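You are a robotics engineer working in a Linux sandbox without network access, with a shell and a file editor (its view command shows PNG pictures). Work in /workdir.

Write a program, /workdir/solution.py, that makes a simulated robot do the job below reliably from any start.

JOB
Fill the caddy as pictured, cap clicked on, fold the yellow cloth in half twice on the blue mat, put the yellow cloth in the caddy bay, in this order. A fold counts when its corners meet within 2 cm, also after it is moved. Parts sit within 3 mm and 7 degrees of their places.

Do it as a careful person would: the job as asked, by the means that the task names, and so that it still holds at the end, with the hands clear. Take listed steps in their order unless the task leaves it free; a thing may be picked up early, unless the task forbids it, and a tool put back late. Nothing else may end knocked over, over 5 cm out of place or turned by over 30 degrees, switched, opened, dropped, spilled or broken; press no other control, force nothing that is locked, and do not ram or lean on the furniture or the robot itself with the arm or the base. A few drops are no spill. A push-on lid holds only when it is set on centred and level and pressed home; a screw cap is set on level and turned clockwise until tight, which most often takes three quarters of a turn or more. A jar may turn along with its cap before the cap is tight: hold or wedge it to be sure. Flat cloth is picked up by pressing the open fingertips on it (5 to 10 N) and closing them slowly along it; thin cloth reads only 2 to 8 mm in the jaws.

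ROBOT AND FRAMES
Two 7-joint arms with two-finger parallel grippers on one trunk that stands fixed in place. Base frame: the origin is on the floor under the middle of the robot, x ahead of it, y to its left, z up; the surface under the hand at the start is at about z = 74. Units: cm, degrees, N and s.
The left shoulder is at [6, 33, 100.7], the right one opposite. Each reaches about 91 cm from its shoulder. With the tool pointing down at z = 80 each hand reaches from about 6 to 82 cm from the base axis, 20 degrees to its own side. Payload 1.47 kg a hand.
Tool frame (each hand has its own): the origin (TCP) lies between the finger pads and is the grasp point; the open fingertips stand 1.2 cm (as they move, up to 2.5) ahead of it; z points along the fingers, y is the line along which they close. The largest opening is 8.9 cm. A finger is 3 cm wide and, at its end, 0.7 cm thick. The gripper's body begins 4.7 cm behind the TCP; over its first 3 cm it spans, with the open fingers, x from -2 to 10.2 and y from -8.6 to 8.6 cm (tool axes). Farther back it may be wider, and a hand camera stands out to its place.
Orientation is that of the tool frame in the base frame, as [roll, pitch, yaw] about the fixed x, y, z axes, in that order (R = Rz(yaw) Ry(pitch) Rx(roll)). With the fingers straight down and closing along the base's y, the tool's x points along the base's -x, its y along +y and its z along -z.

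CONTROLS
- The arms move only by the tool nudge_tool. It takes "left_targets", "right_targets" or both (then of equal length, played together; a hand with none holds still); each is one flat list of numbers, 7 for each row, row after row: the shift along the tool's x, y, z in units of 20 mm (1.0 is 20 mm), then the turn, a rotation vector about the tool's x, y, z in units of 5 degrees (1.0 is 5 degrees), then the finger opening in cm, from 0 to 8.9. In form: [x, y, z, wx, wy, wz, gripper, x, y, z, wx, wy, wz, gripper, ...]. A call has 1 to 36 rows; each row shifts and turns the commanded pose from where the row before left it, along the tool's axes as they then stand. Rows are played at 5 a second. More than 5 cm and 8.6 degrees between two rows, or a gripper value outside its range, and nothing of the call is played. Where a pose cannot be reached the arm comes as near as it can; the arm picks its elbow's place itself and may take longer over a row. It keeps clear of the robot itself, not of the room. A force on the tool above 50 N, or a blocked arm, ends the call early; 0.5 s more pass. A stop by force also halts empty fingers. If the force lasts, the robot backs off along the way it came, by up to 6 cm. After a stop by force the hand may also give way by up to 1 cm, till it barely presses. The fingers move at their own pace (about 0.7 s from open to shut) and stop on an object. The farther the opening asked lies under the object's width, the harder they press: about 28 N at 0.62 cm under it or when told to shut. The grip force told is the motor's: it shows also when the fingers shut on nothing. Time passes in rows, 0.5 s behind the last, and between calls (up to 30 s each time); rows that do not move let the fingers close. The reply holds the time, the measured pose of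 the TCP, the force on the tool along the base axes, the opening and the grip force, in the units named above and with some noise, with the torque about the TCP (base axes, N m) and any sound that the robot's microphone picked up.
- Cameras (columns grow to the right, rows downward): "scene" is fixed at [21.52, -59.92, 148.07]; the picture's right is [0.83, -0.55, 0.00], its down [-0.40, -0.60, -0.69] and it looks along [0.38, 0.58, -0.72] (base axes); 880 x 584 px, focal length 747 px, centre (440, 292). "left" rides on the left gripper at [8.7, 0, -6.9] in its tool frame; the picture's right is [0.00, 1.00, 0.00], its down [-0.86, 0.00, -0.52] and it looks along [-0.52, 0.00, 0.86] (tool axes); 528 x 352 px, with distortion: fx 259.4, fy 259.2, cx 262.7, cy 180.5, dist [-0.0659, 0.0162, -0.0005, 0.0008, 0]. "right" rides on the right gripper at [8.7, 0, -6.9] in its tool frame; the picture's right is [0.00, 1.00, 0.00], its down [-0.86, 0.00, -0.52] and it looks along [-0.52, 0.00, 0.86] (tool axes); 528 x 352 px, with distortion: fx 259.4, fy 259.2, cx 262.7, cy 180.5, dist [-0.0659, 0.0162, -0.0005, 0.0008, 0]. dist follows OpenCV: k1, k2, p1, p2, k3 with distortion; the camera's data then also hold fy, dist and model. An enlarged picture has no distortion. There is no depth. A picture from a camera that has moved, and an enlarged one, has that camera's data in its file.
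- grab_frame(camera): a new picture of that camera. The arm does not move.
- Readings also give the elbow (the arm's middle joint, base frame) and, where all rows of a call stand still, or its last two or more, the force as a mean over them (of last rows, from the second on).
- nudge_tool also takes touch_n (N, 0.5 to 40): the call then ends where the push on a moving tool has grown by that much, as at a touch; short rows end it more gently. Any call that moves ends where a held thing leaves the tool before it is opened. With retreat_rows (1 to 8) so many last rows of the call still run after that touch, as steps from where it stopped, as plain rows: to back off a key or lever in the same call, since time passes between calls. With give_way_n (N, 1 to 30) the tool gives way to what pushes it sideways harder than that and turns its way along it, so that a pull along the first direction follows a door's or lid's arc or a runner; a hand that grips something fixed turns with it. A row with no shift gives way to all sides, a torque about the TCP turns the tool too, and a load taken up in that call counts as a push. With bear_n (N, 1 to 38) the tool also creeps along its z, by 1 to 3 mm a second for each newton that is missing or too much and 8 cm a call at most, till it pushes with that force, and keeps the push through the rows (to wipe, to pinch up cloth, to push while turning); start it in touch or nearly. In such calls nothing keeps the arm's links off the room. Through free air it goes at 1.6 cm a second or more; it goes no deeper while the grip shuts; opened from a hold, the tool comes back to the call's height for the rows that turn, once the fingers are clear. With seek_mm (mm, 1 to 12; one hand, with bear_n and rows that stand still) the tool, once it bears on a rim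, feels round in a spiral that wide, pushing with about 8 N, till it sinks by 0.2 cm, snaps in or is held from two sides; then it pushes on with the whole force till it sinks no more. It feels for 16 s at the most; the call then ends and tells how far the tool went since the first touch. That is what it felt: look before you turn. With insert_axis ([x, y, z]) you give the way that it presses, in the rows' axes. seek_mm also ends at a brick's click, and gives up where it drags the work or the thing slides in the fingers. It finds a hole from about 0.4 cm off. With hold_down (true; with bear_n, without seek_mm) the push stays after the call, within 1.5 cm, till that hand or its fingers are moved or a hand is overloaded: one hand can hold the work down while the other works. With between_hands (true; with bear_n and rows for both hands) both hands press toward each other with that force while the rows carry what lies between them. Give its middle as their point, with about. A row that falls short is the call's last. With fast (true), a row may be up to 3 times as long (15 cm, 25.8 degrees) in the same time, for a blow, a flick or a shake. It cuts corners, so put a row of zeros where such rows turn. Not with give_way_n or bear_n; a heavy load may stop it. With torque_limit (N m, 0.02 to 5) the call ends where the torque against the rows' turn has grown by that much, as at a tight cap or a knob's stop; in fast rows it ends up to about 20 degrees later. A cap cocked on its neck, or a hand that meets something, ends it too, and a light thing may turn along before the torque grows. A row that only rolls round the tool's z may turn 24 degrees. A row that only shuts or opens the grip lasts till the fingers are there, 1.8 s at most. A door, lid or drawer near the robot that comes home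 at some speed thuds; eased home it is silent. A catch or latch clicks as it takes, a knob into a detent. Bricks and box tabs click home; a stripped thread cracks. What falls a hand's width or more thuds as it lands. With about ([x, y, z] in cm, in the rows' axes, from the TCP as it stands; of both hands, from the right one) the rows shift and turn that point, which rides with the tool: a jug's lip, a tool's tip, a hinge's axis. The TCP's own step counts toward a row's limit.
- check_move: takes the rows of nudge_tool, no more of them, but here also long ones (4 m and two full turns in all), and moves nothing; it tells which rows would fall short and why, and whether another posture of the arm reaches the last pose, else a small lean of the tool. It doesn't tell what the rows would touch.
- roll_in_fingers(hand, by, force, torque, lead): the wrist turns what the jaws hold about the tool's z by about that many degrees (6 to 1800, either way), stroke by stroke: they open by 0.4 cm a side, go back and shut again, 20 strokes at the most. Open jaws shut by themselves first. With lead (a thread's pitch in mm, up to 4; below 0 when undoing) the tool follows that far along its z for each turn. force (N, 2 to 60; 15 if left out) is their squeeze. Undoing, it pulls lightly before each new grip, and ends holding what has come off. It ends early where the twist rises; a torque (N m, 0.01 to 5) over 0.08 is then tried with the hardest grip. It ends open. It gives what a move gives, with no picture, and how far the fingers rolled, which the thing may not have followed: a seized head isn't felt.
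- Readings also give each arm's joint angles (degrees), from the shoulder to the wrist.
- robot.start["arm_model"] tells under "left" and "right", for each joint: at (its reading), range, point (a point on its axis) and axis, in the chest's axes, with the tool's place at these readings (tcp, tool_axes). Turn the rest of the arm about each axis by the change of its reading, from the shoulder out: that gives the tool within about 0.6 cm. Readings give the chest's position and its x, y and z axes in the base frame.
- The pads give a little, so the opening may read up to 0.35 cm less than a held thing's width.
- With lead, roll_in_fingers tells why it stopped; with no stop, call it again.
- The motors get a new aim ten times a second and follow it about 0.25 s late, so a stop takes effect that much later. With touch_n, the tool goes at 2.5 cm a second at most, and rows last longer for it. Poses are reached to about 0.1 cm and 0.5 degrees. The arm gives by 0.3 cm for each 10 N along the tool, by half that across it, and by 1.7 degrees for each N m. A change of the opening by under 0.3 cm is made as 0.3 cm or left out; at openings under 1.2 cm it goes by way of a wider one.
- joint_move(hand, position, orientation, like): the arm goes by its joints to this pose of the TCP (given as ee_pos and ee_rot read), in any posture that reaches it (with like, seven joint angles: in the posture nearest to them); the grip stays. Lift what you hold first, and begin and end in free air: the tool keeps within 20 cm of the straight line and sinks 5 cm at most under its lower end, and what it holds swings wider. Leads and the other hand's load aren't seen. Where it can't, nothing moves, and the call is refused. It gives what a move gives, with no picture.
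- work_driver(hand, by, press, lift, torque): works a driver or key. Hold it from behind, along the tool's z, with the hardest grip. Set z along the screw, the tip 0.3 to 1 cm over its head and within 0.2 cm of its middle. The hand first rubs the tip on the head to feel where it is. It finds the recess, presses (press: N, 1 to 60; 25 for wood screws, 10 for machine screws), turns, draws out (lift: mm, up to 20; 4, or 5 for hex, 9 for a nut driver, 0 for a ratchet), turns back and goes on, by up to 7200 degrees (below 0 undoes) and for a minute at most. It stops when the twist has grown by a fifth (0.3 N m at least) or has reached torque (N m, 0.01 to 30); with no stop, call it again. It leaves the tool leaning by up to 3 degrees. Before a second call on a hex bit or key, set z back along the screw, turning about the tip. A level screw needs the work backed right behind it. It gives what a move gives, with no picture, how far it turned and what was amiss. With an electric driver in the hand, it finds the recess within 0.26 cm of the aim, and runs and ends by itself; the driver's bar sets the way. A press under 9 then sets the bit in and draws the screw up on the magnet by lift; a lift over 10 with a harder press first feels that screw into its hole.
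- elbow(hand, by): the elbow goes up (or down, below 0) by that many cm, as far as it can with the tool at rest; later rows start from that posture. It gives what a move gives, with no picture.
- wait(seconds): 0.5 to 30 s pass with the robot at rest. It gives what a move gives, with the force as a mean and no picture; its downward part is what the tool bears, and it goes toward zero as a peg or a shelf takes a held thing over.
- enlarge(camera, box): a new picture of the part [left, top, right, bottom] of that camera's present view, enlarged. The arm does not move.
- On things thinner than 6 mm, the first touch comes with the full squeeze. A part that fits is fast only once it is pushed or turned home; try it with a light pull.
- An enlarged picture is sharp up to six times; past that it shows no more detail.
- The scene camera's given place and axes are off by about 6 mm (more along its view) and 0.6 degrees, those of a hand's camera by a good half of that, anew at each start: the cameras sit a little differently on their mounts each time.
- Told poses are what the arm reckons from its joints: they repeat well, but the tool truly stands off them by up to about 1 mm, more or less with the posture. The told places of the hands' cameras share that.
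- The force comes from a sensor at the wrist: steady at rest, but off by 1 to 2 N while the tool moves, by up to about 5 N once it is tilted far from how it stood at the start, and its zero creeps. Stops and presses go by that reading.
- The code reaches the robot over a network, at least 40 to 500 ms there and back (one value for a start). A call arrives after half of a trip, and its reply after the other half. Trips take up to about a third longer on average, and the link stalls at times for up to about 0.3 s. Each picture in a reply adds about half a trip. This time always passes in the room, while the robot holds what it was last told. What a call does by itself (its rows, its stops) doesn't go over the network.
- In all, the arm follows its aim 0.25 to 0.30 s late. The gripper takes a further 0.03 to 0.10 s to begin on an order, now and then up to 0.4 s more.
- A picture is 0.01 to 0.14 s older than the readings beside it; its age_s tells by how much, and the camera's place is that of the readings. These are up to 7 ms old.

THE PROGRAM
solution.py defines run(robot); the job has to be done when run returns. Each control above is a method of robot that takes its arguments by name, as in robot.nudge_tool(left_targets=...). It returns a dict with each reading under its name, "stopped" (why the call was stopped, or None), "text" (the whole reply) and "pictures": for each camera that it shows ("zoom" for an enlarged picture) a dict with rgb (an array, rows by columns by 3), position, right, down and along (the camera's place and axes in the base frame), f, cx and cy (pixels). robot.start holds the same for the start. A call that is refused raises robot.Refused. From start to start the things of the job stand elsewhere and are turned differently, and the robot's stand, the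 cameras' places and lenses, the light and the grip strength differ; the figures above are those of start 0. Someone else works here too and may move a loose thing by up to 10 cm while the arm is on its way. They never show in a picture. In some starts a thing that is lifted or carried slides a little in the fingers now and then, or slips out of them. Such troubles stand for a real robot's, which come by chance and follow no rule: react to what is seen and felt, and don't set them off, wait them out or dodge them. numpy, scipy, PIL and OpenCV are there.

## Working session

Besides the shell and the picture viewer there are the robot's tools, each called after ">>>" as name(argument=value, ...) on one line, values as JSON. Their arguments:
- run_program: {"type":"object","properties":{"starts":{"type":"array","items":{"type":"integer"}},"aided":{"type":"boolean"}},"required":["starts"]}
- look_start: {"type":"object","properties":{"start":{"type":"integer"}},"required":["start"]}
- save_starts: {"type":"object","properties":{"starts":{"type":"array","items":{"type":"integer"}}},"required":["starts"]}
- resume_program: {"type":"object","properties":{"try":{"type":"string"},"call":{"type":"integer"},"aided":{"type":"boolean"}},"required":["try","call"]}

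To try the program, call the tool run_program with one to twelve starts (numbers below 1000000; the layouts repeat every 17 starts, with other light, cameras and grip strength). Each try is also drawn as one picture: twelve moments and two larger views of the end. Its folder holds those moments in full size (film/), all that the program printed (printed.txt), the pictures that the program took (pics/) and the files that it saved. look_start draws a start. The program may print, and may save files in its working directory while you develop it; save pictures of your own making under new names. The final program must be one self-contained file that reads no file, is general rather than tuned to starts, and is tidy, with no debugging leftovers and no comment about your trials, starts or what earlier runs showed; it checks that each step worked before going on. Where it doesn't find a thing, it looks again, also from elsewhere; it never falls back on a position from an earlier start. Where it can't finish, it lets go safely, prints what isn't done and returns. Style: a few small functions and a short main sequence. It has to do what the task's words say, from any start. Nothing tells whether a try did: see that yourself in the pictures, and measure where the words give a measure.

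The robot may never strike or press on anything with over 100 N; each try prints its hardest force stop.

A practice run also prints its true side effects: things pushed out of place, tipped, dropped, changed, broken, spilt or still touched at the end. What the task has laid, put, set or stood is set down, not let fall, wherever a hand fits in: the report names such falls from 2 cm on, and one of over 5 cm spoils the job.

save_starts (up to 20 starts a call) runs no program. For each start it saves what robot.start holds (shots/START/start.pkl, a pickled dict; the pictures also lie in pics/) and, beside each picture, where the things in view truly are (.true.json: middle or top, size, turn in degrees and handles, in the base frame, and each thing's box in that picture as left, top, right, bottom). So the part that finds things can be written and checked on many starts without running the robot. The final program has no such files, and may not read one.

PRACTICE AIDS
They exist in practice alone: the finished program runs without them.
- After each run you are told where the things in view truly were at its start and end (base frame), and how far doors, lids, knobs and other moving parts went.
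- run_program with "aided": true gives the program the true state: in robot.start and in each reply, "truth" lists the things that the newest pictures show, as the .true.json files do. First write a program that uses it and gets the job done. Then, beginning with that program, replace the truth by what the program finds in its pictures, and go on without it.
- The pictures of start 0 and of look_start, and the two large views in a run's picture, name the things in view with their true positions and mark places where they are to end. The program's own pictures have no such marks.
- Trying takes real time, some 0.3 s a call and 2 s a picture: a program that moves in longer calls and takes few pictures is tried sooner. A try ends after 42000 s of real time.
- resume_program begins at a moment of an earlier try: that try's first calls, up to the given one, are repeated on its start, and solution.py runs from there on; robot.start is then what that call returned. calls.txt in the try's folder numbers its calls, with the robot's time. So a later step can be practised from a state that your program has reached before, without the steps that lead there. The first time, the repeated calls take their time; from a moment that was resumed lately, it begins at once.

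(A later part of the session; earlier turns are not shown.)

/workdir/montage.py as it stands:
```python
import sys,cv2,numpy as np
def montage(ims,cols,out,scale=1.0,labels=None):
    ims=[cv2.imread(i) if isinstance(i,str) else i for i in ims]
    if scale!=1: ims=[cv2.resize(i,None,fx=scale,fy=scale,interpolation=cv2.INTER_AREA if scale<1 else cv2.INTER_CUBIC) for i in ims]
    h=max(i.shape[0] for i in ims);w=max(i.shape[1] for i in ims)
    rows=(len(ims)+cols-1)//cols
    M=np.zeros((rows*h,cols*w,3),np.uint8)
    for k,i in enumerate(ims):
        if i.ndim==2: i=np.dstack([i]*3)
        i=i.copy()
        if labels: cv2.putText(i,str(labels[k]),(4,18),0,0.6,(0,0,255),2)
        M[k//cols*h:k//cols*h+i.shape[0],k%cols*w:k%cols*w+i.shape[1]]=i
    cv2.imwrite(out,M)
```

```bash
cd /workdir; cat src/d_cloth.py; cat dev/m2.py; cat dev/dbg.py
```

```text
# ---------------------------------------------------------------- spreading and folding the cloth

SIDE, LAYER, MAT_TOP = 29.5, 0.13, TABLE + 0.1
SCOOP_DEPTH, SCOOP_SETBACK = 4.8, 5.3
Pinch = namedtuple("Pinch", "spot along")


def see_cloth(bench, near, hand="right", z=MAT_TOP + 0.1, distance=46):
    """The cloth's outline, from a picture that has it in the middle; looks elsewhere if it isn't near."""
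    arms = bench.arms
    arms.park("left" if hand == "right" else "right")
    for elsewhere in ((0, 18), (0, -8), (-5, -25), (5, 25)):
        shot = arms.look_at(hand, near, distance)
        cloth = Cloth(shot, near, z)
        print("  SEE", cloth.middle, "area %.0f w %.2f d %.2f full %.3f turn %.1f" % (cloth.area, cloth.width, cloth.depth, cloth.fullness, angle(cloth.ahead)), own(arms), arms.reply["time"])
        if cloth.area > 80 and length(cloth.middle - near) < 7:
            return cloth
        near = cloth.middle if cloth.area > 20 else bench.mat + elsewhere
    raise Stuck("the cloth was not found")


def work_place(bench):
    """The near right corner of the square in which the cloth is spread.

    It leaves the hands room beside the caddy.  A fingertip can't slide up the mat's edge, so the cloth's
    left edge lies either well inside the mat or a grip's depth beyond it.
    """
    near = max(bench.mat[0] - 18.5, 32)
    x, y, z = bench.obstacles().T
    beside = (x < near + 30) & (z > TABLE + 1) & (y < bench.mat[1]) & (x < bench.mat[0] + 18)
    room = np.where(x > near + 21, 2, np.where(z > TABLE + 5, 6.5, 2.5))
    right = max(bench.mat[1] - 17.5, np.max(y + room, where=beside, initial=-99))
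    overhang = right + SIDE - bench.mat[1] - MAT_HALF[1]
    return np.array([near, right + (SCOOP_DEPTH + 0.9 - overhang if -2.1 < overhang < SCOOP_DEPTH + 0.9 else 0)])


def press_on_cloth(arms, pinches, force):
    """Sets the open fingertips of each hand on the cloth, side by side with its edge, and presses."""
    ways = {}
    for hand, (spot, along) in pinches.items():
        lean = lean_to_reach(hand, at(spot, MAT_TOP + 8), along)
        axes = tool_axes(angle(along), lean)
        point = at(spot, MAT_TOP + 0.25 + 1.5 * abs(axes[2, 0])) - axes[:, 2] * fingertip(3)
        ways[hand] = [dict(p=point + (0, 0, 10), yaw=angle(along), lean=lean, grip=4), dict(p=point + (0, 0, 0.9)), dict(p=point)]
    arms.move(ways)
    arms.move({hand: [{}] * 4 for hand in pinches}, bear_n=force)


def pinch_up(arms, pinches):
    """Pinches a ridge of cloth with each hand; False (and hands open) if one of them is empty."""
    press_on_cloth(arms, pinches, 7)
    arms.move({hand: [dict(grip=0)] for hand in pinches})
    print("  pinched", [arms.width(hand) for hand in pinches], [arms.state(hand)[3:6] for hand in pinches])
    if holds_cloth(arms):
        return True
    release(arms, np.zeros(2))
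    return False


def holds_cloth(arms):
    return all(arms.width(hand) > LAYER for hand in HANDS)


def release(arms, shift):
    arms.move({hand: [dict(grip=2), dict(p=arms.position(hand) + at(shift, 1), grip=4), dict(z=max(arms.position(hand)[2], TABLE + 10))]
               for hand in HANDS}, step=3)


def carry_between(arms, middle, span, stops, **options):
    """Takes both hands, span apart in y, through stops (x from the middle, height); False if the cloth slipped."""
    ways = {}
    for hand, side in zip(HANDS, (0.5, -0.5)):
        points = [at(middle + (x, side * span), TABLE + z) for x, z in stops]
        ways[hand] = [dict(p=point, yaw=90, lean=lean_to_reach(hand, point, AHEAD)) for point in points]
    arms.move(ways, **options)
    return holds_cloth(arms)


def lift_both(arms, height):
    points = {hand: arms.position(hand) + (0, 0, height) for hand in HANDS}
    arms.move({hand: [dict(p=point, lean=lean_to_reach(hand, point))] for hand, point in points.items()}, step=2.5)
    return holds_cloth(arms)


def drag_corner(bench, cloth):
    """Slides the heap's nearest free corner over the mat, which draws an edge out of the heap."""
    spot, along = cloth.grip_at(cloth.corner(-135), 1)
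    print("DRAG", spot, angle(along), work_place(bench))
    press_on_cloth(bench.arms, {"left": Pinch(spot, along)}, 6)
    bench.arms.go("left", dict(xy=work_place(bench) + (4, 3.5), yaw=25, lean=UPRIGHT), step=2.5, bear_n=6)
    bench.arms.rise("left")


def spread(bench, cloth, facing_degrees):
    """Lifts the cloth by the edge that faces this way, pulls that taut and lays it out away from the robot."""
    arms, middle = bench.arms, work_place(bench) + (0, SIDE / 2)
    ends = [cloth.grip_at(cloth.corner(facing_degrees - way * 45), way) for way in (1, -1)]
    (right, right_along), (left, left_along) = sorted(ends, key=lambda end: end[0][1])
    span = length(left - right)
    print("SPREAD", left, angle(-left_along), right, angle(right_along), span)
    if not pinch_up(arms, {"left": Pinch(left, -left_along), "right": Pinch(right, right_along)}):
        return False
    held = lift_both(arms, 7) and carry_between(arms, middle, min(span, 24), [(3, 31)], step=3.5)
    if held:
        carry_between(arms, middle, SIDE - 1, [(3, 31)], step=0.4, touch_n=1.5)
        span = arms.position("left")[1] - arms.position("right")[1] - 0.8
        print("  taut", span, own(arms))
    held = carry_between(arms, middle, min(span, SIDE - 3), [(-3, 28.5), (20, 13), (24.5, 3.8)] if held else [(15, 4)], step=2.5)
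    release(arms, AHEAD)
    return held


def fold_between_hands(bench, cloth):
    """Pinches up the middles of both side edges, so that the halves hang together, and lays them down."""
    arms, pinches = bench.arms, {}
    for hand, way in zip(HANDS, (-1, 1)):
        corner = cloth.corner(angle(cloth.ahead) - way * 135)
        forward = unit(cloth.walk(corner, way * SIDE / 2) - cloth.walk(corner, way * 1))
        spot = cloth.ring[corner] + forward * (SIDE / 2 - 0.15) + way * across(forward) * 1.55
        pinches[hand] = Pinch(spot, across(forward))
    print("FOLD1", pinches)
    if pinch_up(arms, pinches):
        middle, span = work_place(bench) + (3, SIDE / 2), length(pinches["left"].spot - pinches["right"].spot) + 0.6
        lift_both(arms, 14)
        carry_between(arms, middle, span, [(19.5, 17)], step=2.5)
        carry_between(arms, middle, span, [(18.5, 15.7), (6, 8.5), (0.5, 3.4)], step=2)
        release(arms, -0.8 * AHEAD)


def scoop(arms, hand, edge, inward, yaw, layers):
    """Takes all layers by their edge: one fingertip pins them, the other slides along the mat and buckles them up."""
    thickness, force = layers * LAYER, 22

    def waypoint(opening, z):
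        gap = max(opening, 0.8)
        lean = inward * (np.degrees(np.arctan(thickness / (max(opening, 1.4) + 0.7))) + 0.3)
        axes = tool_axes(angle(inward), lean)
        point = at(edge + inward * SCOOP_DEPTH, MAT_TOP + thickness + z) - axes @ (gap / 2, 0, fingertip(gap))
        return dict(p=point, yaw=yaw, lean=lean, grip=opening)

    wide = SCOOP_DEPTH + 1
    arms.go(hand, waypoint(wide, 12), waypoint(wide, 1), waypoint(wide, -0.1))
    arms.go(hand, {}, {}, {}, {}, bear_n=force)
    z = arms.position(hand)[2] - waypoint(wide, 0)["p"][2] - 0.03 * force
    arms.go(hand, *[waypoint(opening, z) for opening in (*np.arange(wide - 0.5, 1.2, -0.5), 0)], {}, {})
    print("  scooped", arms.width(hand), z, arms.force(hand), own(arms))
    arms.go(hand, dict(z=MAT_TOP + 3.6), step=1)
    print("  raised", arms.width(hand), arms.position(hand), own(arms))
    return arms.width(hand) > 1.4 * thickness


def fold_over(bench, cloth):
    """Takes the once folded cloth by its left end and lays that on its right end."""
    arms, left = bench.arms, across(cloth.ahead)
    start, end = cloth.edge_at(left, SCOOP_SETBACK), cloth.edge_at(-left, SCOOP_SETBACK)
    print("FOLD2", start, end)
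    arms.park("right")
    if scoop(arms, "left", start, -left, angle(cloth.ahead), 2):
        start, end = start - left * SCOOP_DEPTH, end + left * PARAM.get("back", 6.0)
        arc = [(start - left * 3, 6.8), ((start + end) / 2 + left * 2, 9.3), ((start + end) / 2 - left * 2, 9.3), (end + left * 3, 6.3), (end, 3.4)]
        arms.go("left", *[dict(p=at(xy, TABLE + z), lean=UPRIGHT) for xy, z in arc], step=2)
        print("  laid", arms.position("left"), arms.width("left"), own(arms))
        arms.go("left", dict(grip=2), dict(grip=2.6), {}, {})
        print("  opened", own(arms))
        arms.go("left", dict(xy=end - left * 7.5), step=1.2)
        print("  combed", own(arms))
    arms.go("left", dict(grip=3), dict(z=CARRY))


def lay_in_bay(bench, cloth):
    """Takes the twice folded cloth by its open right edge and draws it down into the bay."""
    arms, left = bench.arms, across(cloth.ahead)
    edge = cloth.edge_at(-left, SCOOP_SETBACK)
    print("BAY", edge)
    if not scoop(arms, "right", edge, left, angle(cloth.ahead), 4):
        arms.go("right", dict(grip=5), dict(z=CARRY))
        return
    held = arms.position("right")
    arms.go("right", *[dict(p=point, lean=lean_to_reach("right", point))
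                       for point in (held + at(left * 3, 6), held + at(left * 8, 13), held + at(left * 4, 22))], step=2.5)
    bay = on_caddy([0, BAY, FLOOR], bench.caddy)
    outward = angle(bay - SHOULDER["right"])
    yaw = min((wrap(bench.caddy[2] + turn) for turn in (270, 0)), key=lambda yaw: abs(wrap(yaw - outward)))
    yaw = outward + wrap(yaw - outward)
    forward = heading(yaw - 90)

    def waypoint(along, z):
        point = bay + at(forward * along + heading(yaw) * (SIDE / 4 - SCOOP_SETBACK), z)
        return dict(p=point, yaw=yaw, lean=lean_to_reach("right", point))

    arms.go("right", waypoint(-7.5, 25), waypoint(-7.5, 15.6), step=3)
    print("  over", arms.position("right"), own(arms))
    arms.go("right", waypoint(-6, 12.6), waypoint(-1, 8.1), waypoint(2.3, 5.1), waypoint(3.8, 3.6), step=2)
    print("  laid", arms.position("right"), arms.state("right")[3:6], own(arms))
    arms.go("right", dict(grip=2), dict(grip=3.5), {}, dict(z=CARRY), step=2.5)
def flat(c): return c.is_rectangle((28.6,30.6),(25.5,30.6),0.95)
def run(robot):
    arms=Arms(_spy(robot)); bench=Bench(arms); print('MAT',bench.mat,truth(arms,'blue mat'),truth(arms,'white caddy'))
    if PARAM.get('fill'):
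        for part in (*SOCKETED,CAP): put_in_caddy(bench,part)
    else: bench.loose={}
    c=see_cloth(bench,bench.mat+(0,25),'left'); drag_corner(bench,c)
    w=work_place(bench); mid=w+(13,SIDE/2)
    c=see_cloth(bench,mid)
    for i in range(2):
        ok=spread(bench,c,-60); c=see_cloth(bench,mid)
        if ok: break
    for i in range(3):
        spread(bench,c,180); c=see_cloth(bench,mid)
        if flat(c): break
    else: return
    fold_between_hands(bench,c); c=see_cloth(bench,w+(9,SIDE/2))
    if not c.is_rectangle((28.5,31.5),(14,16.5),0.9): return
    fold_over(bench,c); c=see_cloth(bench,w+(9,SIDE/4),distance=34,z=MAT_TOP+0.3)
    if not c.is_rectangle((13,18),(14,17.5),0.8): return
    lay_in_bay(bench,c); see_cloth(bench,on_caddy([0,BAY,FLOOR],bench.caddy)[:2],distance=34,z=FLOOR+0.4)

import builtins, time
np.set_printoptions(precision=2, suppress=True, linewidth=250, legacy='1.25')
def print(*a,**k):
    with open('log.txt','a') as f: builtins.print(*a,file=f,**k)
_TRUTH={}
def _spy(robot):
    class R:
        start=robot.start; Refused=robot.Refused
        def __getattr__(s,n):
            def f(**k):
                r=getattr(robot,n)(**k)
                for t in r.get('truth') or []: _TRUTH[t['name']]=t
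                if r.get('stopped') and 'as much as was asked' not in r['stopped']: print('   !!',r['time'],r['stopped'][:110])
                for l in r.get('text','').split('\n'):
                    if l.startswith('heard') or 'out of reach' in l or 'short' in l: print('   !!',r.get('time'),l[:150])
                return r
            return f
    for t in robot.start.get('truth') or []: _TRUTH[t['name']]=t
    return R()
def truth(arms,name):
    for n,t in _TRUTH.items():
        if name in n: return [t.get('centre') or t.get('top'),t.get('yaw'),t.get('tilt')]
def own(arms):
    t=_TRUTH.get('yellow cloth')
    if not t: return ''
    c=np.array(t['own_corners']); d=c[:,None]-c
    return '|'+' '.join('%.1f,%.1f,%.1f'%(p[0],p[1],p[2]-74) for p in c)+'| gap %.1f/%.1f'%(length(d[...,:2]).max(),length(d).max())
PARAM={}
```

```bash
cd /workdir; cat src/b_find.py; cat src/c_fill.py
```

```text
# ---------------------------------------------------------------- finding the caddy, the mat and the parts

# bands: (bottom, top, radius, top face in sight, has the part's colour); socket: place in the row of rings
Part = namedtuple("Part", "name radius height hold colour bands socket ring")
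POT = Part("putty pot", 2.35, 4.2, 4.9, (130, 35, 0.2), [(3.2, 4.2, 2.35, True, True)], 6.59, 2.54)
SWAB = Part("swab tube", 1.3, 8.0, 6.3, (26, 9, 0.45),
            [(7.0, 8.0, 1.3, True, True), (3.0, 5.9, 1.2, False, True)], 1.28, 1.48)
BRUSH = Part("dust brush", 1.05, 8.8, 5.6, (5, 14, 0.38),
             [(0.15, 5.2, 0.85, False, True), (6.2, 8.2, 1.05, True, False)], -2.615, 1.13)
SPRAY = Part("screen spray", 1.7, 10.6, 6.8, (198, 12, 0.25),
             [(0.15, 2.7, 1.67, False, True), (7.3, 7.8, 1.67, True, True)], -7.12, 1.94)
CAP = Part("spray cap", 1.3, 2.8, 3.3, (223, 12, 0.2), [(0.1, 2.7, 1.3, True, True)], -7.12, None)
Sighting = namedtuple("Sighting", "score foot")
SURE, LIKELY = 1.08, 0.92
SOCKETED = (POT, SWAB, BRUSH, SPRAY)
SOCKET_ROW, DIVIDER, BAY = 9.59, 6.13, -3.5
RIM = np.array([9.65, 13.14])
FLOOR, RING_TOP, RIM_TOP = TABLE + 0.4, TABLE + 2.36, TABLE + 2.6
MAT_HALF = np.array([19.0, 20.5])
MAT_BLUE = (215, 14, 0.35)


def caddy_lines():
    """Points on the bright top edges of the caddy (rings, rim, divider) and the level normals there."""
    points, normals = [], []
    for part in SOCKETED:
        for normal in heading(np.arange(0, 360, 20 / part.ring)):
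            points.append(at((part.socket, SOCKET_ROW) + normal * part.ring, RING_TOP))
            normals.append(normal)
    for y in (RIM[1], DIVIDER, -RIM[1]):
        for x in np.arange(-8.5, 8.6, 0.5):
            points.append((x, y, RIM_TOP))
            normals.append(LEFT)
    for x in (RIM[0], -RIM[0]):
        for y in np.arange(-12, 12.1, 0.5):
            points.append((x, y, RIM_TOP))
            normals.append(AHEAD)
    return np.array(points), np.c_[normals, np.zeros(len(normals))]


CADDY_POINTS, CADDY_NORMALS = caddy_lines()


def on_caddy(points, pose):
    """Caddy points in the base frame; pose is x, y, yaw and two slopes, for it may rest on the mat's edge."""
    points = np.array(points, float)
    points[..., 2] += (points[..., :2] @ pose[3:] + abs(pose[3:]) @ RIM) / 100
    return placed(points, pose)


def match_caddy(shots, near, half, yaws):
    """The caddy's rough pose: where its edges best cover the pictures' thin bright lines."""
    step, size = 0.2, 85
    plan = grid(near, half + size * step, step, RIM_TOP)
    greys = [np.log(shot.colour(plan).min(-1) + 20) for shot in shots]
    lines = sum(np.minimum(cv2.morphologyEx(grey, cv2.MORPH_TOPHAT, np.ones((5, 5), np.uint8)), 0.2) for grey in greys)
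    lines = cv2.GaussianBlur(lines, (0, 0), 1) - cv2.GaussianBlur(lines, (0, 0), 4)
    best = (-np.inf, None)
    for yaw in yaws:
        cells = np.rint(placed(CADDY_POINTS, np.array([0, 0, yaw]))[:, :2] / step).astype(int) + size
        stencil = np.zeros((2 * size + 1,) * 2, np.float32)
        stencil[tuple(cells.T)] = 1
        _, score, _, (j, i) = cv2.minMaxLoc(cv2.matchTemplate(lines, stencil, cv2.TM_CCORR))
        best = max(best, (score, (*plan[i + size, j + size, :2], yaw, 0, 0)))
    return np.array(best[1])


def trace_caddy(shot, pose, span):
    """Which of the caddy's edge points have a bright line within span of them, and its pixels."""
    offsets = np.arange(-span - 0.16, span + 0.17, 0.02)
    normals = placed(CADDY_NORMALS, np.array([0, 0, pose[2]]))
    probes = on_caddy(CADDY_POINTS, pose)[:, None] + normals[:, None] * offsets[:, None]
    grey = shot.colour(probes).min(-1)
    slope = np.gradient(np.log(grey + 20), axis=1) / 0.02
    rise, fall = slope[:, :-16], -slope[:, 16:]
    best = (np.minimum(rise, fall) + 0.3 * (rise + fall)).argmax(1)
    rows = np.arange(len(best))
    seen = (np.minimum(rise, fall)[rows, best] > 0.25) & (grey.min(1) > 0) & (grey[rows, best + 8] > 70)
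    return seen, shot.pixel(probes[rows, best + 8])[seen]


def edge_errors(shot, pose, seen, pixels):
    """How far (cm) the traced pixels lie beside the caddy's edges."""
    points = on_caddy(CADDY_POINTS[seen], pose)
    normals = placed(CADDY_NORMALS[seen], np.array([0, 0, pose[2]]))
    here = shot.pixel(points)
    square = across(shot.pixel(points + 0.1 * np.cross(normals, [0, 0, 1])) - here)
    scale = ((shot.pixel(points + 0.1 * normals) - here) * square).sum(1)
    return 0.1 * ((pixels - here) * square).sum(1) / np.where(scale == 0, 1, scale)


def fit_caddy(shots, pose, mount=None):
    """Refines the pose and, if given, the camera's mount; also tells the share of edge points that agree."""
    def errors(values):
        if mount is not None:
            for shot in shots:
                shot.remount(values[5:])
        return np.concatenate([(values[3:5] - pose[3:]) * stiffness, values[5:] * 0.08]
                              + [edge_errors(shot, values[:5], *trace) for shot, trace in zip(shots, traces)])

    stiffness = 1 if mount is None else 0.1
    values, traces = np.r_[pose, [] if mount is None else mount], []
    for span in (0.9, 0.6, 0.3, 0.2):
        traces = [trace_caddy(shot, values[:5], span) for shot in shots]
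        if sum(seen.sum() for seen, _ in traces) < 30:
            return values, 0
        values = least_squares(errors, values, loss="cauchy", f_scale=span / 5).x
    return values, (abs(errors(values)) < 0.08).sum() / len(CADDY_POINTS) / len(shots)


def follow_caddy(shot, last):
    """The caddy's pose in this picture, given where it stood last, or None."""
    rough = match_caddy([shot], last, 13, last[2] + np.arange(-42, 43, 3.0))
    pose, share = fit_caddy([shot], np.r_[rough[:3], last[3:]])
    return pose if share > 0.25 else None


def socket_of(part, caddy):
    return on_caddy([part.socket, SOCKET_ROW, FLOOR], caddy)


def find_mat(shots):
    """The middle of the mat, which lies square to the robot, or None."""
    step = 0.25
    plan = grid((60, 10), 50, step, TABLE + 0.1)
    blue = np.zeros(plan.shape[:2], bool)
    for shot in shots:
        blue |= has_colour(shot.colour(plan), *MAT_BLUE)
    size = np.rint(2 * MAT_HALF / step).astype(int)
    stencil = np.pad(np.ones(size, np.float32), 6, constant_values=-1)
    _, score, _, (j, i) = cv2.minMaxLoc(cv2.matchTemplate(blue.astype(np.float32), stencil, cv2.TM_CCORR))
    return plan[i + 6, j + 6, :2] + MAT_HALF - step / 2 if score > 0.5 * size.prod() else None


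def outline_of(part, margin, hidden):
    """Points just inside and outside the part's edges and points in its colour; x is toward the camera."""
    inside, outside, coloured = [], [], []
    for bottom, top, radius, lid, tinted in part.bands:
        bottom = max(bottom, hidden)
        near = heading(np.linspace(-70, 70, 9))
        edges = [(n, bottom) for n in near] + [(-n if lid else n, top) for n in near]
        edges += [(side * LEFT, z) for side in (1, -1) for z in np.arange(bottom + 0.25, top, 0.5)]
        inside += [at(n * (radius - margin), z) for n, z in edges]
        outside += [at(n * (radius + margin), z) for n, z in edges]
        if tinted:
            coloured += [at(n * radius * 0.9, z) for n in near[1::2] for z in np.linspace(bottom, top, 5)[1:-1]]
            coloured += [at(n * radius * 0.8, top) for n in heading(np.arange(-120, 121, 30)) if lid]
    return np.array(inside), np.array(outside), np.array(coloured)


def facing(shot, feet, points):
    """The model points for a part at each of these feet, turned toward the camera."""
    toward = unit(shot.eye[:2] - feet[:, :2])[:, None]
    level = points[:, :1] * toward + points[:, 1:2] * across(toward)
    return feet[:, None] + np.concatenate([level, np.broadcast_to(points[:, 2:], (*level.shape[:2], 1))], -1)


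def find_part(shot, part, feet, hidden=0):
    """At which of these places the part most likely stands upright, its lowest cm hidden."""
    def edge_steps(feet, margin):
        inside, outside, _ = (shot.colour(facing(shot, feet, points)) for points in outline_of(part, margin, hidden))
        return length(np.log(inside + 20) - np.log(outside + 20))

    feet = feet.reshape(-1, 3)
    share = has_colour(shot.colour(facing(shot, feet, outline_of(part, 0, hidden)[2])), *part.colour).mean(1)
    feet, share = feet[share > 0.4], share[share > 0.4]
    if not len(feet):
        return Sighting(0, None)
    score = np.minimum(edge_steps(feet, 0.25) / 0.4, 1).mean(1) + 0.3 * share
    foot = feet[score.argmax()]
    for half, step, margin in ((0.4, 0.08, 0.12), (0.12, 0.02, 0.06)):
        feet = grid(foot, half, step, foot[2]).reshape(-1, 3)
        foot = feet[np.sqrt(edge_steps(feet, margin)).mean(1).argmax()]
    return Sighting(score.max(), foot)


# ---------------------------------------------------------------- finding the cloth

class Cloth:
    """The cloth's outline, anticlockwise seen from above, as a picture shows it at height z."""

    STEP = 0.1

    def __init__(self, shot, near, z):
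        plan = grid(near, 36, self.STEP, z)
        red, green, blue = np.moveaxis(shot.colour(plan), -1, 0)
        yellow = ((np.minimum(red, green) - blue) / (red + 15) > 0.4).astype(np.uint8)
        rings, _ = cv2.findContours(yellow, cv2.RETR_EXTERNAL, cv2.CHAIN_APPROX_NONE)
        ring = max(rings, key=cv2.contourArea, default=np.zeros((1, 1, 2), np.int32))
        self.area = cv2.contourArea(ring) * self.STEP ** 2
        ring = gaussian_filter1d(plan[ring[:, 0, 1], ring[:, 0, 0], :2], 1.5, axis=0, mode="wrap")
        way = np.cumsum(length(ring - np.roll(ring, 1, 0))) + 1e-6
        even = np.arange(0, way[-1], self.STEP)
        self.ring = np.stack([np.interp(even, way, values, period=way[-1]) for values in ring.T], -1)
        self.middle, sides, turn = cv2.minAreaRect(self.ring.astype(np.float32))
        self.middle = np.array(self.middle)
        self.ahead = heading((turn + 45) % 90 - 45)
        self.depth, self.width = np.ptp(self.ring @ self.ahead), np.ptp(self.ring @ across(self.ahead))
        self.fullness = self.area / max(np.prod(sides), 1)

    def walk(self, index, distance):
        """The point that far along the outline."""
        return self.ring[(index + round(distance / self.STEP)) % len(self.ring)]

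    def corner(self, degrees):
        """The index of the sharp corner that lies farthest in this direction."""
        index = np.arange(len(self.ring))
        bluntness = angle((self.walk(index, -2.5) - self.ring).T) - angle((self.walk(index, 2.5) - self.ring).T)
        bluntness %= 360
        sharp = (bluntness == minimum_filter1d(bluntness, 25, mode="wrap")) & (bluntness < 128)
        return (self.ring @ heading(degrees) + 100 * sharp).argmax()

    def grip_at(self, index, way):
        """Where to pinch the edge that leaves this corner (way 1: anticlockwise), and the edge's direction."""
        tip = self.ring[index]
        along, side = (unit(self.walk(index, sign * 3.5) - self.walk(index, sign * 0.4)) for sign in (way, -way))
        inward = way * across(along)
        skew = np.clip(side @ along / max(side @ inward, 0.1), -0.2, 0.5)
        return tip + inward * 2.35 + along * (1.7 + 2.35 * skew), along

    def edge_at(self, outward, setback):
        """The outline's point in this direction that lies so far in front of the far edge."""
        forward = self.ring @ self.ahead
        band = self.ring[(abs(forward.max() - setback - forward) < 1.5) & ((self.ring - self.middle) @ outward > 0)]
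        return band.mean(0)

    def is_rectangle(self, width, depth, fullness):
        """Whether width and depth lie in these ranges and the outline fills so much of its box."""
        return width[0] < self.width < width[1] and depth[0] < self.depth < depth[1] and self.fullness > fullness


# ---------------------------------------------------------------- filling the caddy

Grasp = namedtuple("Grasp", "yaw lean")


class Bench:
    """What is known of the things on the table."""

    VIEWS = ((-3, -24, 0), (6, -30, 25), (-7, -28, -50), (-5, -12, 60), (8, -12, 0), (-6, -42, 20))

    def __init__(self, arms):
        self.arms, self.loose, self.seated = arms, {}, []
        shots = [Shot(arms.robot.start["pictures"][hand], np.zeros(6)) for hand in HANDS]
        for hand in HANDS:
            arms.unwind(hand, PARK[hand], 0)
        self.mat = self._find_mat(shots)
        self.caddy = self._find_caddy()

    def _find_mat(self, shots):
        for xy in ((58, 15), (45, 15), (68, 10)):
            if find_mat(shots) is None:
                shots.append(self.arms.look_at("left", np.array(xy)))
        self.arms.park("left")
        if find_mat(shots) is None:
            raise Stuck("the mat was not found")
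        return find_mat(shots)

    def _view(self, x, y, yaw):
        return self.arms.look_at("right", np.array([self.mat[0] + x, y]), yaw=yaw)

    def _find_caddy(self):
        """Finds the caddy, the parts around it and, from three sides of it, how the right camera truly sits."""
        for views in (self.VIEWS[:3], self.VIEWS[3:], self.VIEWS):
            wide = [self._view(*view) for view in views]
            rough = match_caddy(wide, (self.mat[0], -20), 28, np.arange(-180, 180, 3.0))
            middle = on_caddy([0, 4, RIM_TOP], rough)[:2]
            near = [self.arms.look_at("right", middle, 32, yaw) for yaw in (-70, 15, 100)]
            values, share = fit_caddy(near, match_caddy(near, rough, 12, rough[2] + np.arange(-30, 31, 2.0)), np.zeros(6))
            print("CAL", values, share)
            if share > 0.55:
                self.arms.mount["right"] = values[5:]
                for shot in wide:
                    shot.remount(values[5:])
                feet = self.table_top(rough, 42)
                for part in (*SOCKETED, CAP):
                    self.note(part, [find_part(shot, part, feet) for shot in wide + near])
                return values[:5]
        raise Stuck("the caddy was not found")

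    def note(self, part, sightings):
        """Keeps the best of these sightings as the part's place; False if none is good enough."""
        score, foot = max(sightings, key=lambda sighting: sighting.score)
        print("  note", part.name, np.array([s.score for s in sightings]), foot, truth(self.arms, part.name))
        if score > LIKELY:
            self.loose[part.name] = foot
        return score > LIKELY

    def follow(self, shot):
        """Keeps up with the caddy, which someone may have moved; False if the picture doesn't show it."""
        caddy = follow_caddy(shot, self.caddy)
        self.caddy = self.caddy if caddy is None else caddy
        return caddy is not None

    def table_top(self, near, half):
        """Places near this one where a loose part may stand."""
        feet = grid(near, half, 0.3, TABLE).reshape(-1, 3)
        on_mat = (abs(feet[:, :2] - self.mat) < MAT_HALF).all(1)
        feet[on_mat, 2] += 0.1
        leaflet = (feet[:, 0] > self.mat[0] + 19) & (feet[:, 1] > self.mat[1] - 23)
        return feet[(feet[:, 0] > self.mat[0] - 21.5) & ~leaflet]

    def survey(self, wanted):
        """Looks over the table from one place after another till the wanted part is surely seen."""
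        sightings = []
        for view in self.VIEWS:
            shot = self._view(*view)
            self.follow(shot)
            feet = self.table_top(self.caddy, 42)
            found = {part.name: find_part(shot, part, feet) for part in (*SOCKETED, CAP) if part not in self.seated}
            self.loose.update({name: foot for name, (score, foot) in found.items() if score > SURE})
            sightings.append(found[wanted.name])
            if sightings[-1].score > SURE:
                break
        if not self.note(wanted, sightings):
            raise Stuck(f"the {wanted.name} was not found")

    def obstacles(self, but=None):
        """Points on what stands about, carried on downward, since the hand comes from above."""
        feet = [(part, socket_of(part, self.caddy)) for part in self.seated if part is not CAP]
        feet += [(part, self.loose[part.name]) for part in (*SOCKETED, CAP) if part.name in self.loose]
        tops = [foot + at(n * part.radius, part.height) for part, foot in feet if part is not but
                for n in heading(np.arange(0, 360, 30))]
        tops += list(on_caddy(CADDY_POINTS[CADDY_POINTS[:, 2] == RIM_TOP], self.caddy))
        tops += [at(self.mat + (20 + 0.35 * z, y), TABLE + z) for y in range(-24, 25, 2) for z in range(2, 27, 2)]
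        return np.concatenate([np.array(tops) - (0, 0, drop) for drop in (0, 1.5, 3, 4.5, 6)])


def clearance(points, position, grasp, opening):
    """The least distance from the hand to the points."""
    local = (points - position) @ tool_axes(*grasp)
    local[:, 1] = abs(local[:, 1])
    pad, tip = opening / 2, fingertip(opening)
    boxes = np.array([[(-1.5, pad, tip - 1.5), (1.5, pad + 0.8, tip)],
                      [(-1.5, pad, tip - 3.8), (1.5, pad + 1.5, tip - 1.5)],
                      [(-1.9, 0, -4.7), (1.9, pad + 3.6, tip - 3.8)],
                      [(-2.2, 0, -9), (10.5, max(pad + 4.2, 6.5), -4.7)],
                      [(-7, 0, -30), (11, 7, -9)]])
    return min(length(np.maximum(np.maximum(low - local, local - high), 0)).min() for low, high in boxes)


def roomiest_grasp(points, position, tilt, opening):
    """The grasp with this tilt that is in reach and has the most room, with a score for it."""
    outward = angle(position - SHOULDER["right"])
    best = (-np.inf, None)
    for turn in range(-130, 131, 10):
        grasp = Grasp(outward + turn, heading(outward + turn) * tilt)
        wrist = position - WRIST_BACK * tool_axes(*grasp)[:, 2] - SHOULDER["right"]
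        if reaches("right", at(position, CARRY), grasp.lean) and length(wrist[:2]) > 20:
            room = min(clearance(points, position, grasp, opening), 1.5)
            best = max(best, (room - abs(turn - 30) / 500 - tilt / 100, grasp), key=lambda pair: pair[0])
    return best


def plan_grasps(bench, part):
    """How to hold the part where it stands and where it goes; the tilt is the same, so it stays upright."""
    points = bench.obstacles(but=part)
    start, goal = bench.loose[part.name] + (0, 0, part.hold), seat_of(part, bench.caddy) + (0, 0, part.hold)
    beside = bench.obstacles(but=SPRAY if part is CAP else part)
    beside = beside[length(beside[:, :2] - start[:2]) > part.radius + 0.1]
    plans = [(roomiest_grasp(points, start, tilt, 2 * part.radius + 1.8),
              roomiest_grasp(beside, goal, tilt, 2 * part.radius + 0.7)) for tilt in range(0, 36, 5)]
    pick, place = max(plans, key=lambda plan: min(plan[0][0], plan[1][0]))
    print("PLAN", part.name, pick, place)
    if pick[1] is None or place[1] is None:
        raise Stuck(f"the {part.name} is out of reach")
    return pick[1], place[1]


def seat_of(part, caddy):
    """Where the part's foot belongs."""
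    return socket_of(part, caddy) + (0, 0, 8.3 if part is CAP else 0)


def pick_part(bench, part, grasp):
    """Takes the part and lifts it; returns the TCP's height over its foot, or None if it is not in the hand."""
    arms, foot = bench.arms, bench.loose[part.name]
    hover = part.height + 4.3
    arms.go("right", dict(p=at(foot, CARRY), **grasp._asdict(), grip=2 * part.radius + 1.8))
    arms.go("right", dict(p=foot + (0, 0, max(hover, 9))))
    score, foot = find_part(arms.look("right"), part, bench.table_top(foot, 2.4))
    print("PICK", part.name, round(score, 2), foot, truth(arms, part.name))
    if score > LIKELY - 0.1:
        arms.go("right", dict(xy=foot[:2]), dict(z=foot[2] + hover - 1))
        if arms.go("right", dict(p=foot + (0, 0, part.hold)), step=1.5, touch_n=4):
            arms.go("right", dict(p=foot + (0, 0, part.hold)), dict(grip=2 * part.radius - 1))
            hold = arms.position("right")[2] - foot[2]
            print("  held", arms.width("right"), arms.position("right") - foot, arms.force("right"))
            if holds(arms, part) and arms.go("right", dict(z=CARRY), step=3) and holds(arms, part):
                bench.loose[part.name] = foot
                return hold
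    print("  pick failed", arms.reply["stopped"])
    let_go(arms, part, 1.8)
    return None


def holds(arms, part):
    return abs(arms.width("right") - 2 * part.radius + 0.2) < 0.45


def let_go(arms, part, room):
    arms.go("right", dict(z=arms.position("right")[2] + 0.05), dict(grip=2 * part.radius + room), {}, dict(z=CARRY), step=3)


def lower_into_seat(bench, part, grasp, hold):
    """Brings the held part over its seat and down; True if it went in."""
    arms = bench.arms
    for _ in range(3):
        seat = seat_of(part, bench.caddy)
        arms.rise("right")
        arms.go("right", dict(p=at(seat, CARRY), **grasp._asdict()), step=3.5)
        seen = bench.follow(arms.look("right"))
        print("OVER", seen, bench.caddy, truth(arms, "white caddy"), truth(arms, part.name), arms.position("right"))
        if not holds(arms, part):
            return False
        if not seen or length(seat_of(part, bench.caddy) - seat) > 1:
            continue
        goal = seat_of(part, bench.caddy) + (0, 0, hold)
        arms.go("right", dict(xy=goal[:2]), dict(p=goal + (0, 0, 3.6)), step=3)
        arms.go("right", dict(p=goal - (0, 0, 0.6)), step=0.6, touch_n=6)
        print("  down", arms.position("right") - goal, arms.force("right"), arms.reply["stopped"] is not None)
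        if arms.position("right")[2] > goal[2] + 1.2 and holds(arms, part):
            down = [float(v) for v in -tool_axes(*grasp)[2]]
            arms.go("right", {}, {}, bear_n=8, seek_mm=5, insert_axis=down)
            print("  seek", arms.position("right") - goal, arms.reply["text"][-300:])
        if arms.position("right")[2] < goal[2] + 1.2 and holds(arms, part):
            return True
    return False


def put_back(bench, part, grasp, hold):
    arms, foot = bench.arms, bench.loose[part.name]
    arms.rise("right")
    arms.go("right", dict(p=at(foot, CARRY), **grasp._asdict()), dict(z=foot[2] + hold + 3), step=3)
    arms.go("right", dict(z=foot[2] + hold - 0.5), step=0.6, touch_n=3)
    let_go(arms, part, 1.8)


def push_till_click(arms, force):
    for _ in range(2):
        arms.go("right", dict(z=arms.position("right")[2] - 0.4 - 0.03 * force), step=0.25, touch_n=force)
        print("  press", arms.position("right"), arms.force("right"), "snap" in arms.reply["text"])
        if "snap" in arms.reply["text"] or "click" in arms.reply["text"]:
            return True
        if arms.force("right")[2] > 0.8 * force:
            break
    return False


def click_cap(bench, grasp):
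    """Pushes the cap home, in the grip or else with the shut fingertips on its top; True if it clicked."""
    arms = bench.arms
    clicked = "snap" in arms.reply["text"] or push_till_click(arms, 14)
    let_go(arms, CAP, 0.7)
    if not clicked:
        axes = tool_axes(*grasp)
        lowest = axes[:, 2] * fingertip(0) - axes[:, 0] * 1.3 * (length(grasp.lean) > 0)
        top = seat_of(CAP, bench.caddy) + (0, 0, CAP.height) - lowest
        arms.go("right", dict(xy=top[:2], grip=0.6), dict(z=top[2] + 2))
        arms.go("right", dict(z=top[2] - 0.5), step=0.6, touch_n=4)
        clicked = "snap" in arms.reply["text"] or push_till_click(arms, 40)
        arms.rise("right")
    return clicked


def is_seated(bench, part):
    """Whether a slanting look from one side or another shows the part upright in its seat."""
    outward = angle(seat_of(part, bench.caddy) - SHOULDER["right"])
    for turn in (20, -40, 80):
        beside = seat_of(part, bench.caddy)[:2] + heading(outward + turn - 90) * 9 - heading(outward + turn) * 2
        shot = bench.arms.look_at("right", beside, 36, outward + turn)
        bench.follow(shot)
        seat = seat_of(part, bench.caddy)
        score, foot = find_part(shot, part, grid(seat, 0.9, 0.3, seat[2]), hidden=0 if part is CAP else 2.2)
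        print("SEATED", part.name, round(score, 2), None if foot is None else foot - seat, seat, truth(bench.arms, part.name), bench.arms.reply["time"])
        if score > LIKELY - 0.1 and length(foot - seat) < 0.6:
            return True
    return False


def put_in_caddy(bench, part):
    arms = bench.arms
    for _ in range(5):
        bench.survey(part)
        pick, place = plan_grasps(bench, part)
        hold = pick_part(bench, part, pick)
        if hold is None:
            continue
        if not lower_into_seat(bench, part, place, hold) and holds(arms, part):
            put_back(bench, part, pick, hold)
            continue
        if part is CAP and holds(arms, part) and not click_cap(bench, place):
            raise Stuck("the cap did not click on")
        let_go(arms, part, 0.7)
        if is_seated(bench, part):
            del bench.loose[part.name]
            bench.seated.append(part)
            return
    raise Stuck(f"the {part.name} is not in its place")
```

View /workdir/start0/pics/000_scene.png

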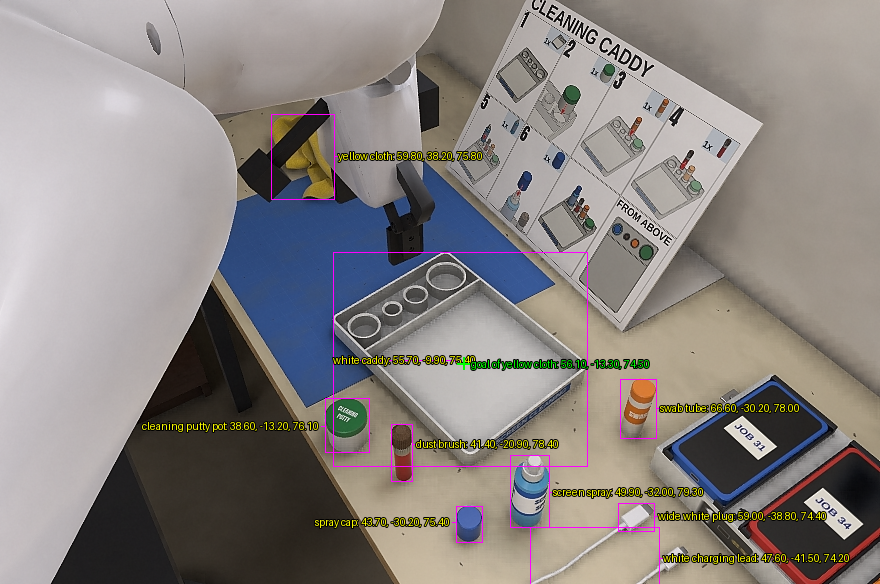

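```bash
cd /workdir; ls runs | tr '\n' ' '; echo; cat dev/seq.py dev/vis.py; for r in 029 030; do for d in runs/${r}_*; do echo $d; tail -20 $d/log.txt | cut -c1-220; done; done
```

```text
002_start1 003_start1 005_start10 005_start3 005_start5 006_start1 006_start10 006_start14 006_start3 006_start5 006_start8 007_start10 008_start1 008_start10 008_start14 008_start3 009_start3 010_start10 011_start0 011_start1 011_start10 011_start14 011_start2 011_start3 011_start5 011_start8 012_start0 012_start10 012_start14 012_start16 012_start2 012_start3 012_start8 012_start9 013_start0 013_start10 013_start14 013_start16 013_start2 013_start3 013_start8 013_start9 014_start0 014_start10 014_start14 014_start16 014_start2 014_start3 014_start8 014_start9 015_start8 016_start16 017_start16 018_start16 019_start16 020_start16 021_start16 022_start0 022_start10 022_start12 022_start14 022_start16 022_start2 022_start3 022_start5 022_start8 022_start9 023_start16 024_start16 025_start16 026_start16 027_start8 028_start8 029_start8 030_start0 031_start0 031_start11 031_start16 031_start2 031_start3 031_start8 032_start0 032_start10 032_start11 032_start14 032_start16 032_start2 032_start3 032_start6 
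import sys,glob,re; sys.path.insert(0,'/workdir'); sys.path.insert(0,'/workdir/dev')
from vis import *
from montage import montage
# usage: seq.py run starts first cols px : top views of the cloth pictures
run=sys.argv[1]; cols=int(sys.argv[4]); first=int(sys.argv[3]); px=int(sys.argv[5]); ims=[];lab=[]
for s in sys.argv[2].split(','):
    d=f'/workdir/runs/{run}_start{s}'; fs=[f for f in sorted(glob.glob(d+'/pics/*.png')) if '/000_' not in f]
    see=re.findall(r'SEE \[\s*(\S+)\s+(\S+?)\s*\]',open(d+'/log.txt').read())
    k=max(i for i,f in enumerate(fs) if f.endswith('left.png') and (i==0 or not fs[i-1].endswith('left.png')) and i<len(fs)-len(see)+1) if len(sys.argv)<7 else len(fs)-len(see)
    row=[(f,c) for f,c in zip(fs[k:],see)][first:][:cols]
    for f,c in row: ims.append(topview(loadpic(f[:-4]),np.array(c,float),19,74.2,px/38)[...,::-1].copy()); lab.append(s+':'+f.split('/')[-1][:3])
    for _ in range(cols-len(row)): ims.append(ims[-1]*0); lab.append('')
montage(ims,cols,'/workdir/tmp/m.png',1,lab)
import cv2, numpy as np, pickle, json
def loadpic(path):
    p=json.load(open(path+'.json')); p={k:(np.array(v) if isinstance(v,list) else v) for k,v in p.items()}
    p['rgb']=cv2.imread(path+'.png')[...,::-1].copy(); return p
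def project(pic,P):
    P=np.asarray(P,float); d=P-pic['position']
    z=d@pic['along']; x=d@pic['right']/z; y=d@pic['down']/z
    if 'dist' in pic:
        k1,k2,p1,p2,k3=pic['dist']; r2=x*x+y*y; g=1+k1*r2+k2*r2*r2+k3*r2**3
        x,y=x*g+2*p1*x*y+p2*(r2+2*x*x), y*g+p1*(r2+2*y*y)+2*p2*x*y
    return np.stack([pic['cx']+pic['f']*x,pic['cy']+pic.get('fy',pic['f'])*y],-1)
def topview(pic,c,half,z,res):
    "far (+x) is up, +y is left"
    n=int(2*half*res); a=half-(np.arange(n)+0.5)/res
    X,Y=np.meshgrid(c[0]+a,c[1]+a,indexing='ij')
    uv=project(pic,np.stack([X,Y,np.full_like(X,z)],-1)).astype(np.float32)
    return cv2.remap(pic['rgb'],uv[...,0],uv[...,1],cv2.INTER_LINEAR)
def truth(i):
    T={}
    for c in ['scene','left','right']:
        for t in json.load(open(f'/workdir/shots/{i}/pics/000_{c}.true.json'))['things']: T[t['name']]=t
    return T
runs/029_start8
FOLD2 cloth [[65.3, -0.7, 74.8], [66.7, 1.5, 74.3], [66.1, 0.7, 74.2], [65.5, 1.3, 76.1]] open 0.26 top 77.3 sides [2.7 1.  2.1 2.4]
GAPS2 along [ 1.41 -0.81 -0.   -0.59] across [ 0.58 -0.79 -0.2   0.41] gap 2.61 [[51.8, 14.9, 75.5], [52.3, 0.7, 76.0], [65.3, -0.7, 74.8], [66.4, 14.9, 75.5]]
## fold2 sim 114.4 real 248.3 16:13:30
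   bear t 126.7 right [60.79  2.6  76.39 -1.29  0.3   4.29] F [-8.6, -7.3, 19.3] w 6.08 7.5 J [29 48  4 81  0 48 33]
dz -0.09940313557184766 torque [-0.67, 0.34, -0.2]
  SHORT right 1.16 [25.4, 48.0, 8.0, 82.4, 4.0, 44.0, 28.5] ['time: 129.6', 'left_gripper_width: 8.88', 'left_finger_force: 0.0', 'right_gripper_width: 2.41', 'right_finger_force: 2.6']
   half t 129.6 right [61.45  3.81 76.93 -0.74  0.74 10.59] F [-0.5, -9.1, 26.3] w 2.41 2.6 J [25 48  8 82  4 44 28]
torque [-0.54, 0.44, 0.13]
  SHORT right 1.24 [22.2, 47.5, 11.1, 85.0, 6.9, 40.0, 24.9] ['time: 132.1', 'left_gripper_width: 8.88', 'left_finger_force: 0.1', 'right_gripper_width: 0.88', 'right_finger_force: 24.2']
   shut t 132.1 right [61.57  4.07 76.83 -0.79  1.02 14.99] F [-1.2, -12.9, 24.7] w 0.88 24.2 J [22 48 11 85  7 40 25]
 cloth [[64.6, 1.6, 76.4], [66.2, 2.1, 75.1], [65.4, 1.8, 74.7], [66.2, 3.3, 78.6]] open 0.23 top 78.6 sides [2.1 0.9 4.3 3.2]
  SHORT right 13.33 [38.2, 67.6, 2.5, 23.2, -1.5, 88.6, 40.1] ['time: 134.8', 'left_gripper_width: 8.88', 'left_finger_force: 0.0', 'right_gripper_width: 0.81', 'right_finger_force: 22.6', 'right hand out of reach, appro
hanging cloth [[64.6, 9.3, 89.7], [65.9, 9.4, 88.4], [65.5, 9.3, 87.4], [66.1, 12.3, 91.5]] open 0.07 top 91.5 sides [1.8 1.1 5.1 3.8]
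   hang t 134.8 right [61.38 11.87 89.67 -0.9  -0.08  1.  ] F [0.0, -0.2, 0.1] w 0.81 22.6 J [38 68  2 23 -2 89 40]
over cloth [[79.3, -14.8, 88.0], [78.6, -16.1, 87.4], [78.9, -15.6, 86.5], [80.6, -17.9, 91.5]] open 0.1 top 91.6 sides [1.6 1.1 5.8 4.9]
laid cloth [[67.1, -16.9, 76.9], [66.9, -18.6, 76.0], [66.6, -18.8, 75.8], [70.1, -19.4, 80.1]] open 0.22 top 80.1 sides [1.9 0.4 5.6 5. ]
LAID3 along [ 0.35  0.79  1.12 -2.26] across [ 1.59 -0.06 -0.22 -1.31] gap 3.91
BAY cloth [[65.0, -19.4, 76.9], [66.4, -20.2, 74.6], [66.3, -19.9, 74.6], [66.1, -20.1, 77.5]] open 0.26 top 77.5 sides [2.8 0.3 2.9 1.4]
GAPS3 along [ 0.87 -0.4  -0.35 -0.12] across [ 0.63 -0.36 -0.05 -0.22] gap 1.61 [[63.8, -6.0, 75.6], [65.0, -19.4, 76.9], [79.9, -18.8, 76.0], [78.1, -4.4, 76.1]]
## bay sim 146.3 real 517.0 16:17:59
runs/030_start0
##  sim 0.0 real 0.1 16:19:41
[{"name": "white caddy", "centre": [55.7, -9.9, 75.4], "size": [19.6, 26.6, 2.6], "yaw": 7.0, "tilt": 1, "foot_top_z": [74.0, 76.9]}, {"name": "screen spray", "centre": [49.9, -32.0, 79.3], "size": [3.4, 3.4, 10.6], "yaw
dict_keys(['stopped', 'text', 'time', 'left_ee_pos', 'left_ee_rot', 'left_wrist_force', 'left_wrist_torque', 'left_gripper_width', 'left_finger_force', 'left_joint angles', 'left_elbow', 'right_ee_pos', 'right_ee_rot', '
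{'left': {'at': [38.58, -19.48, -15.52, 123.34, -5.28, 75.51, -154.76], 'range': [[-175.0, 175.0], [-116.0, 118.0], [-175.0, 175.0], [-3.0, 181.0], [-175.0, 175.0], [-95.0, 178.0], [-175.0, 175.0]], 'point': [[6.0, 33.0,
##  sim 6.6 real 11.0 16:19:52
##  sim 23.6 real 46.4 16:20:27
##  sim 30.6 real 63.9 16:20:45
```

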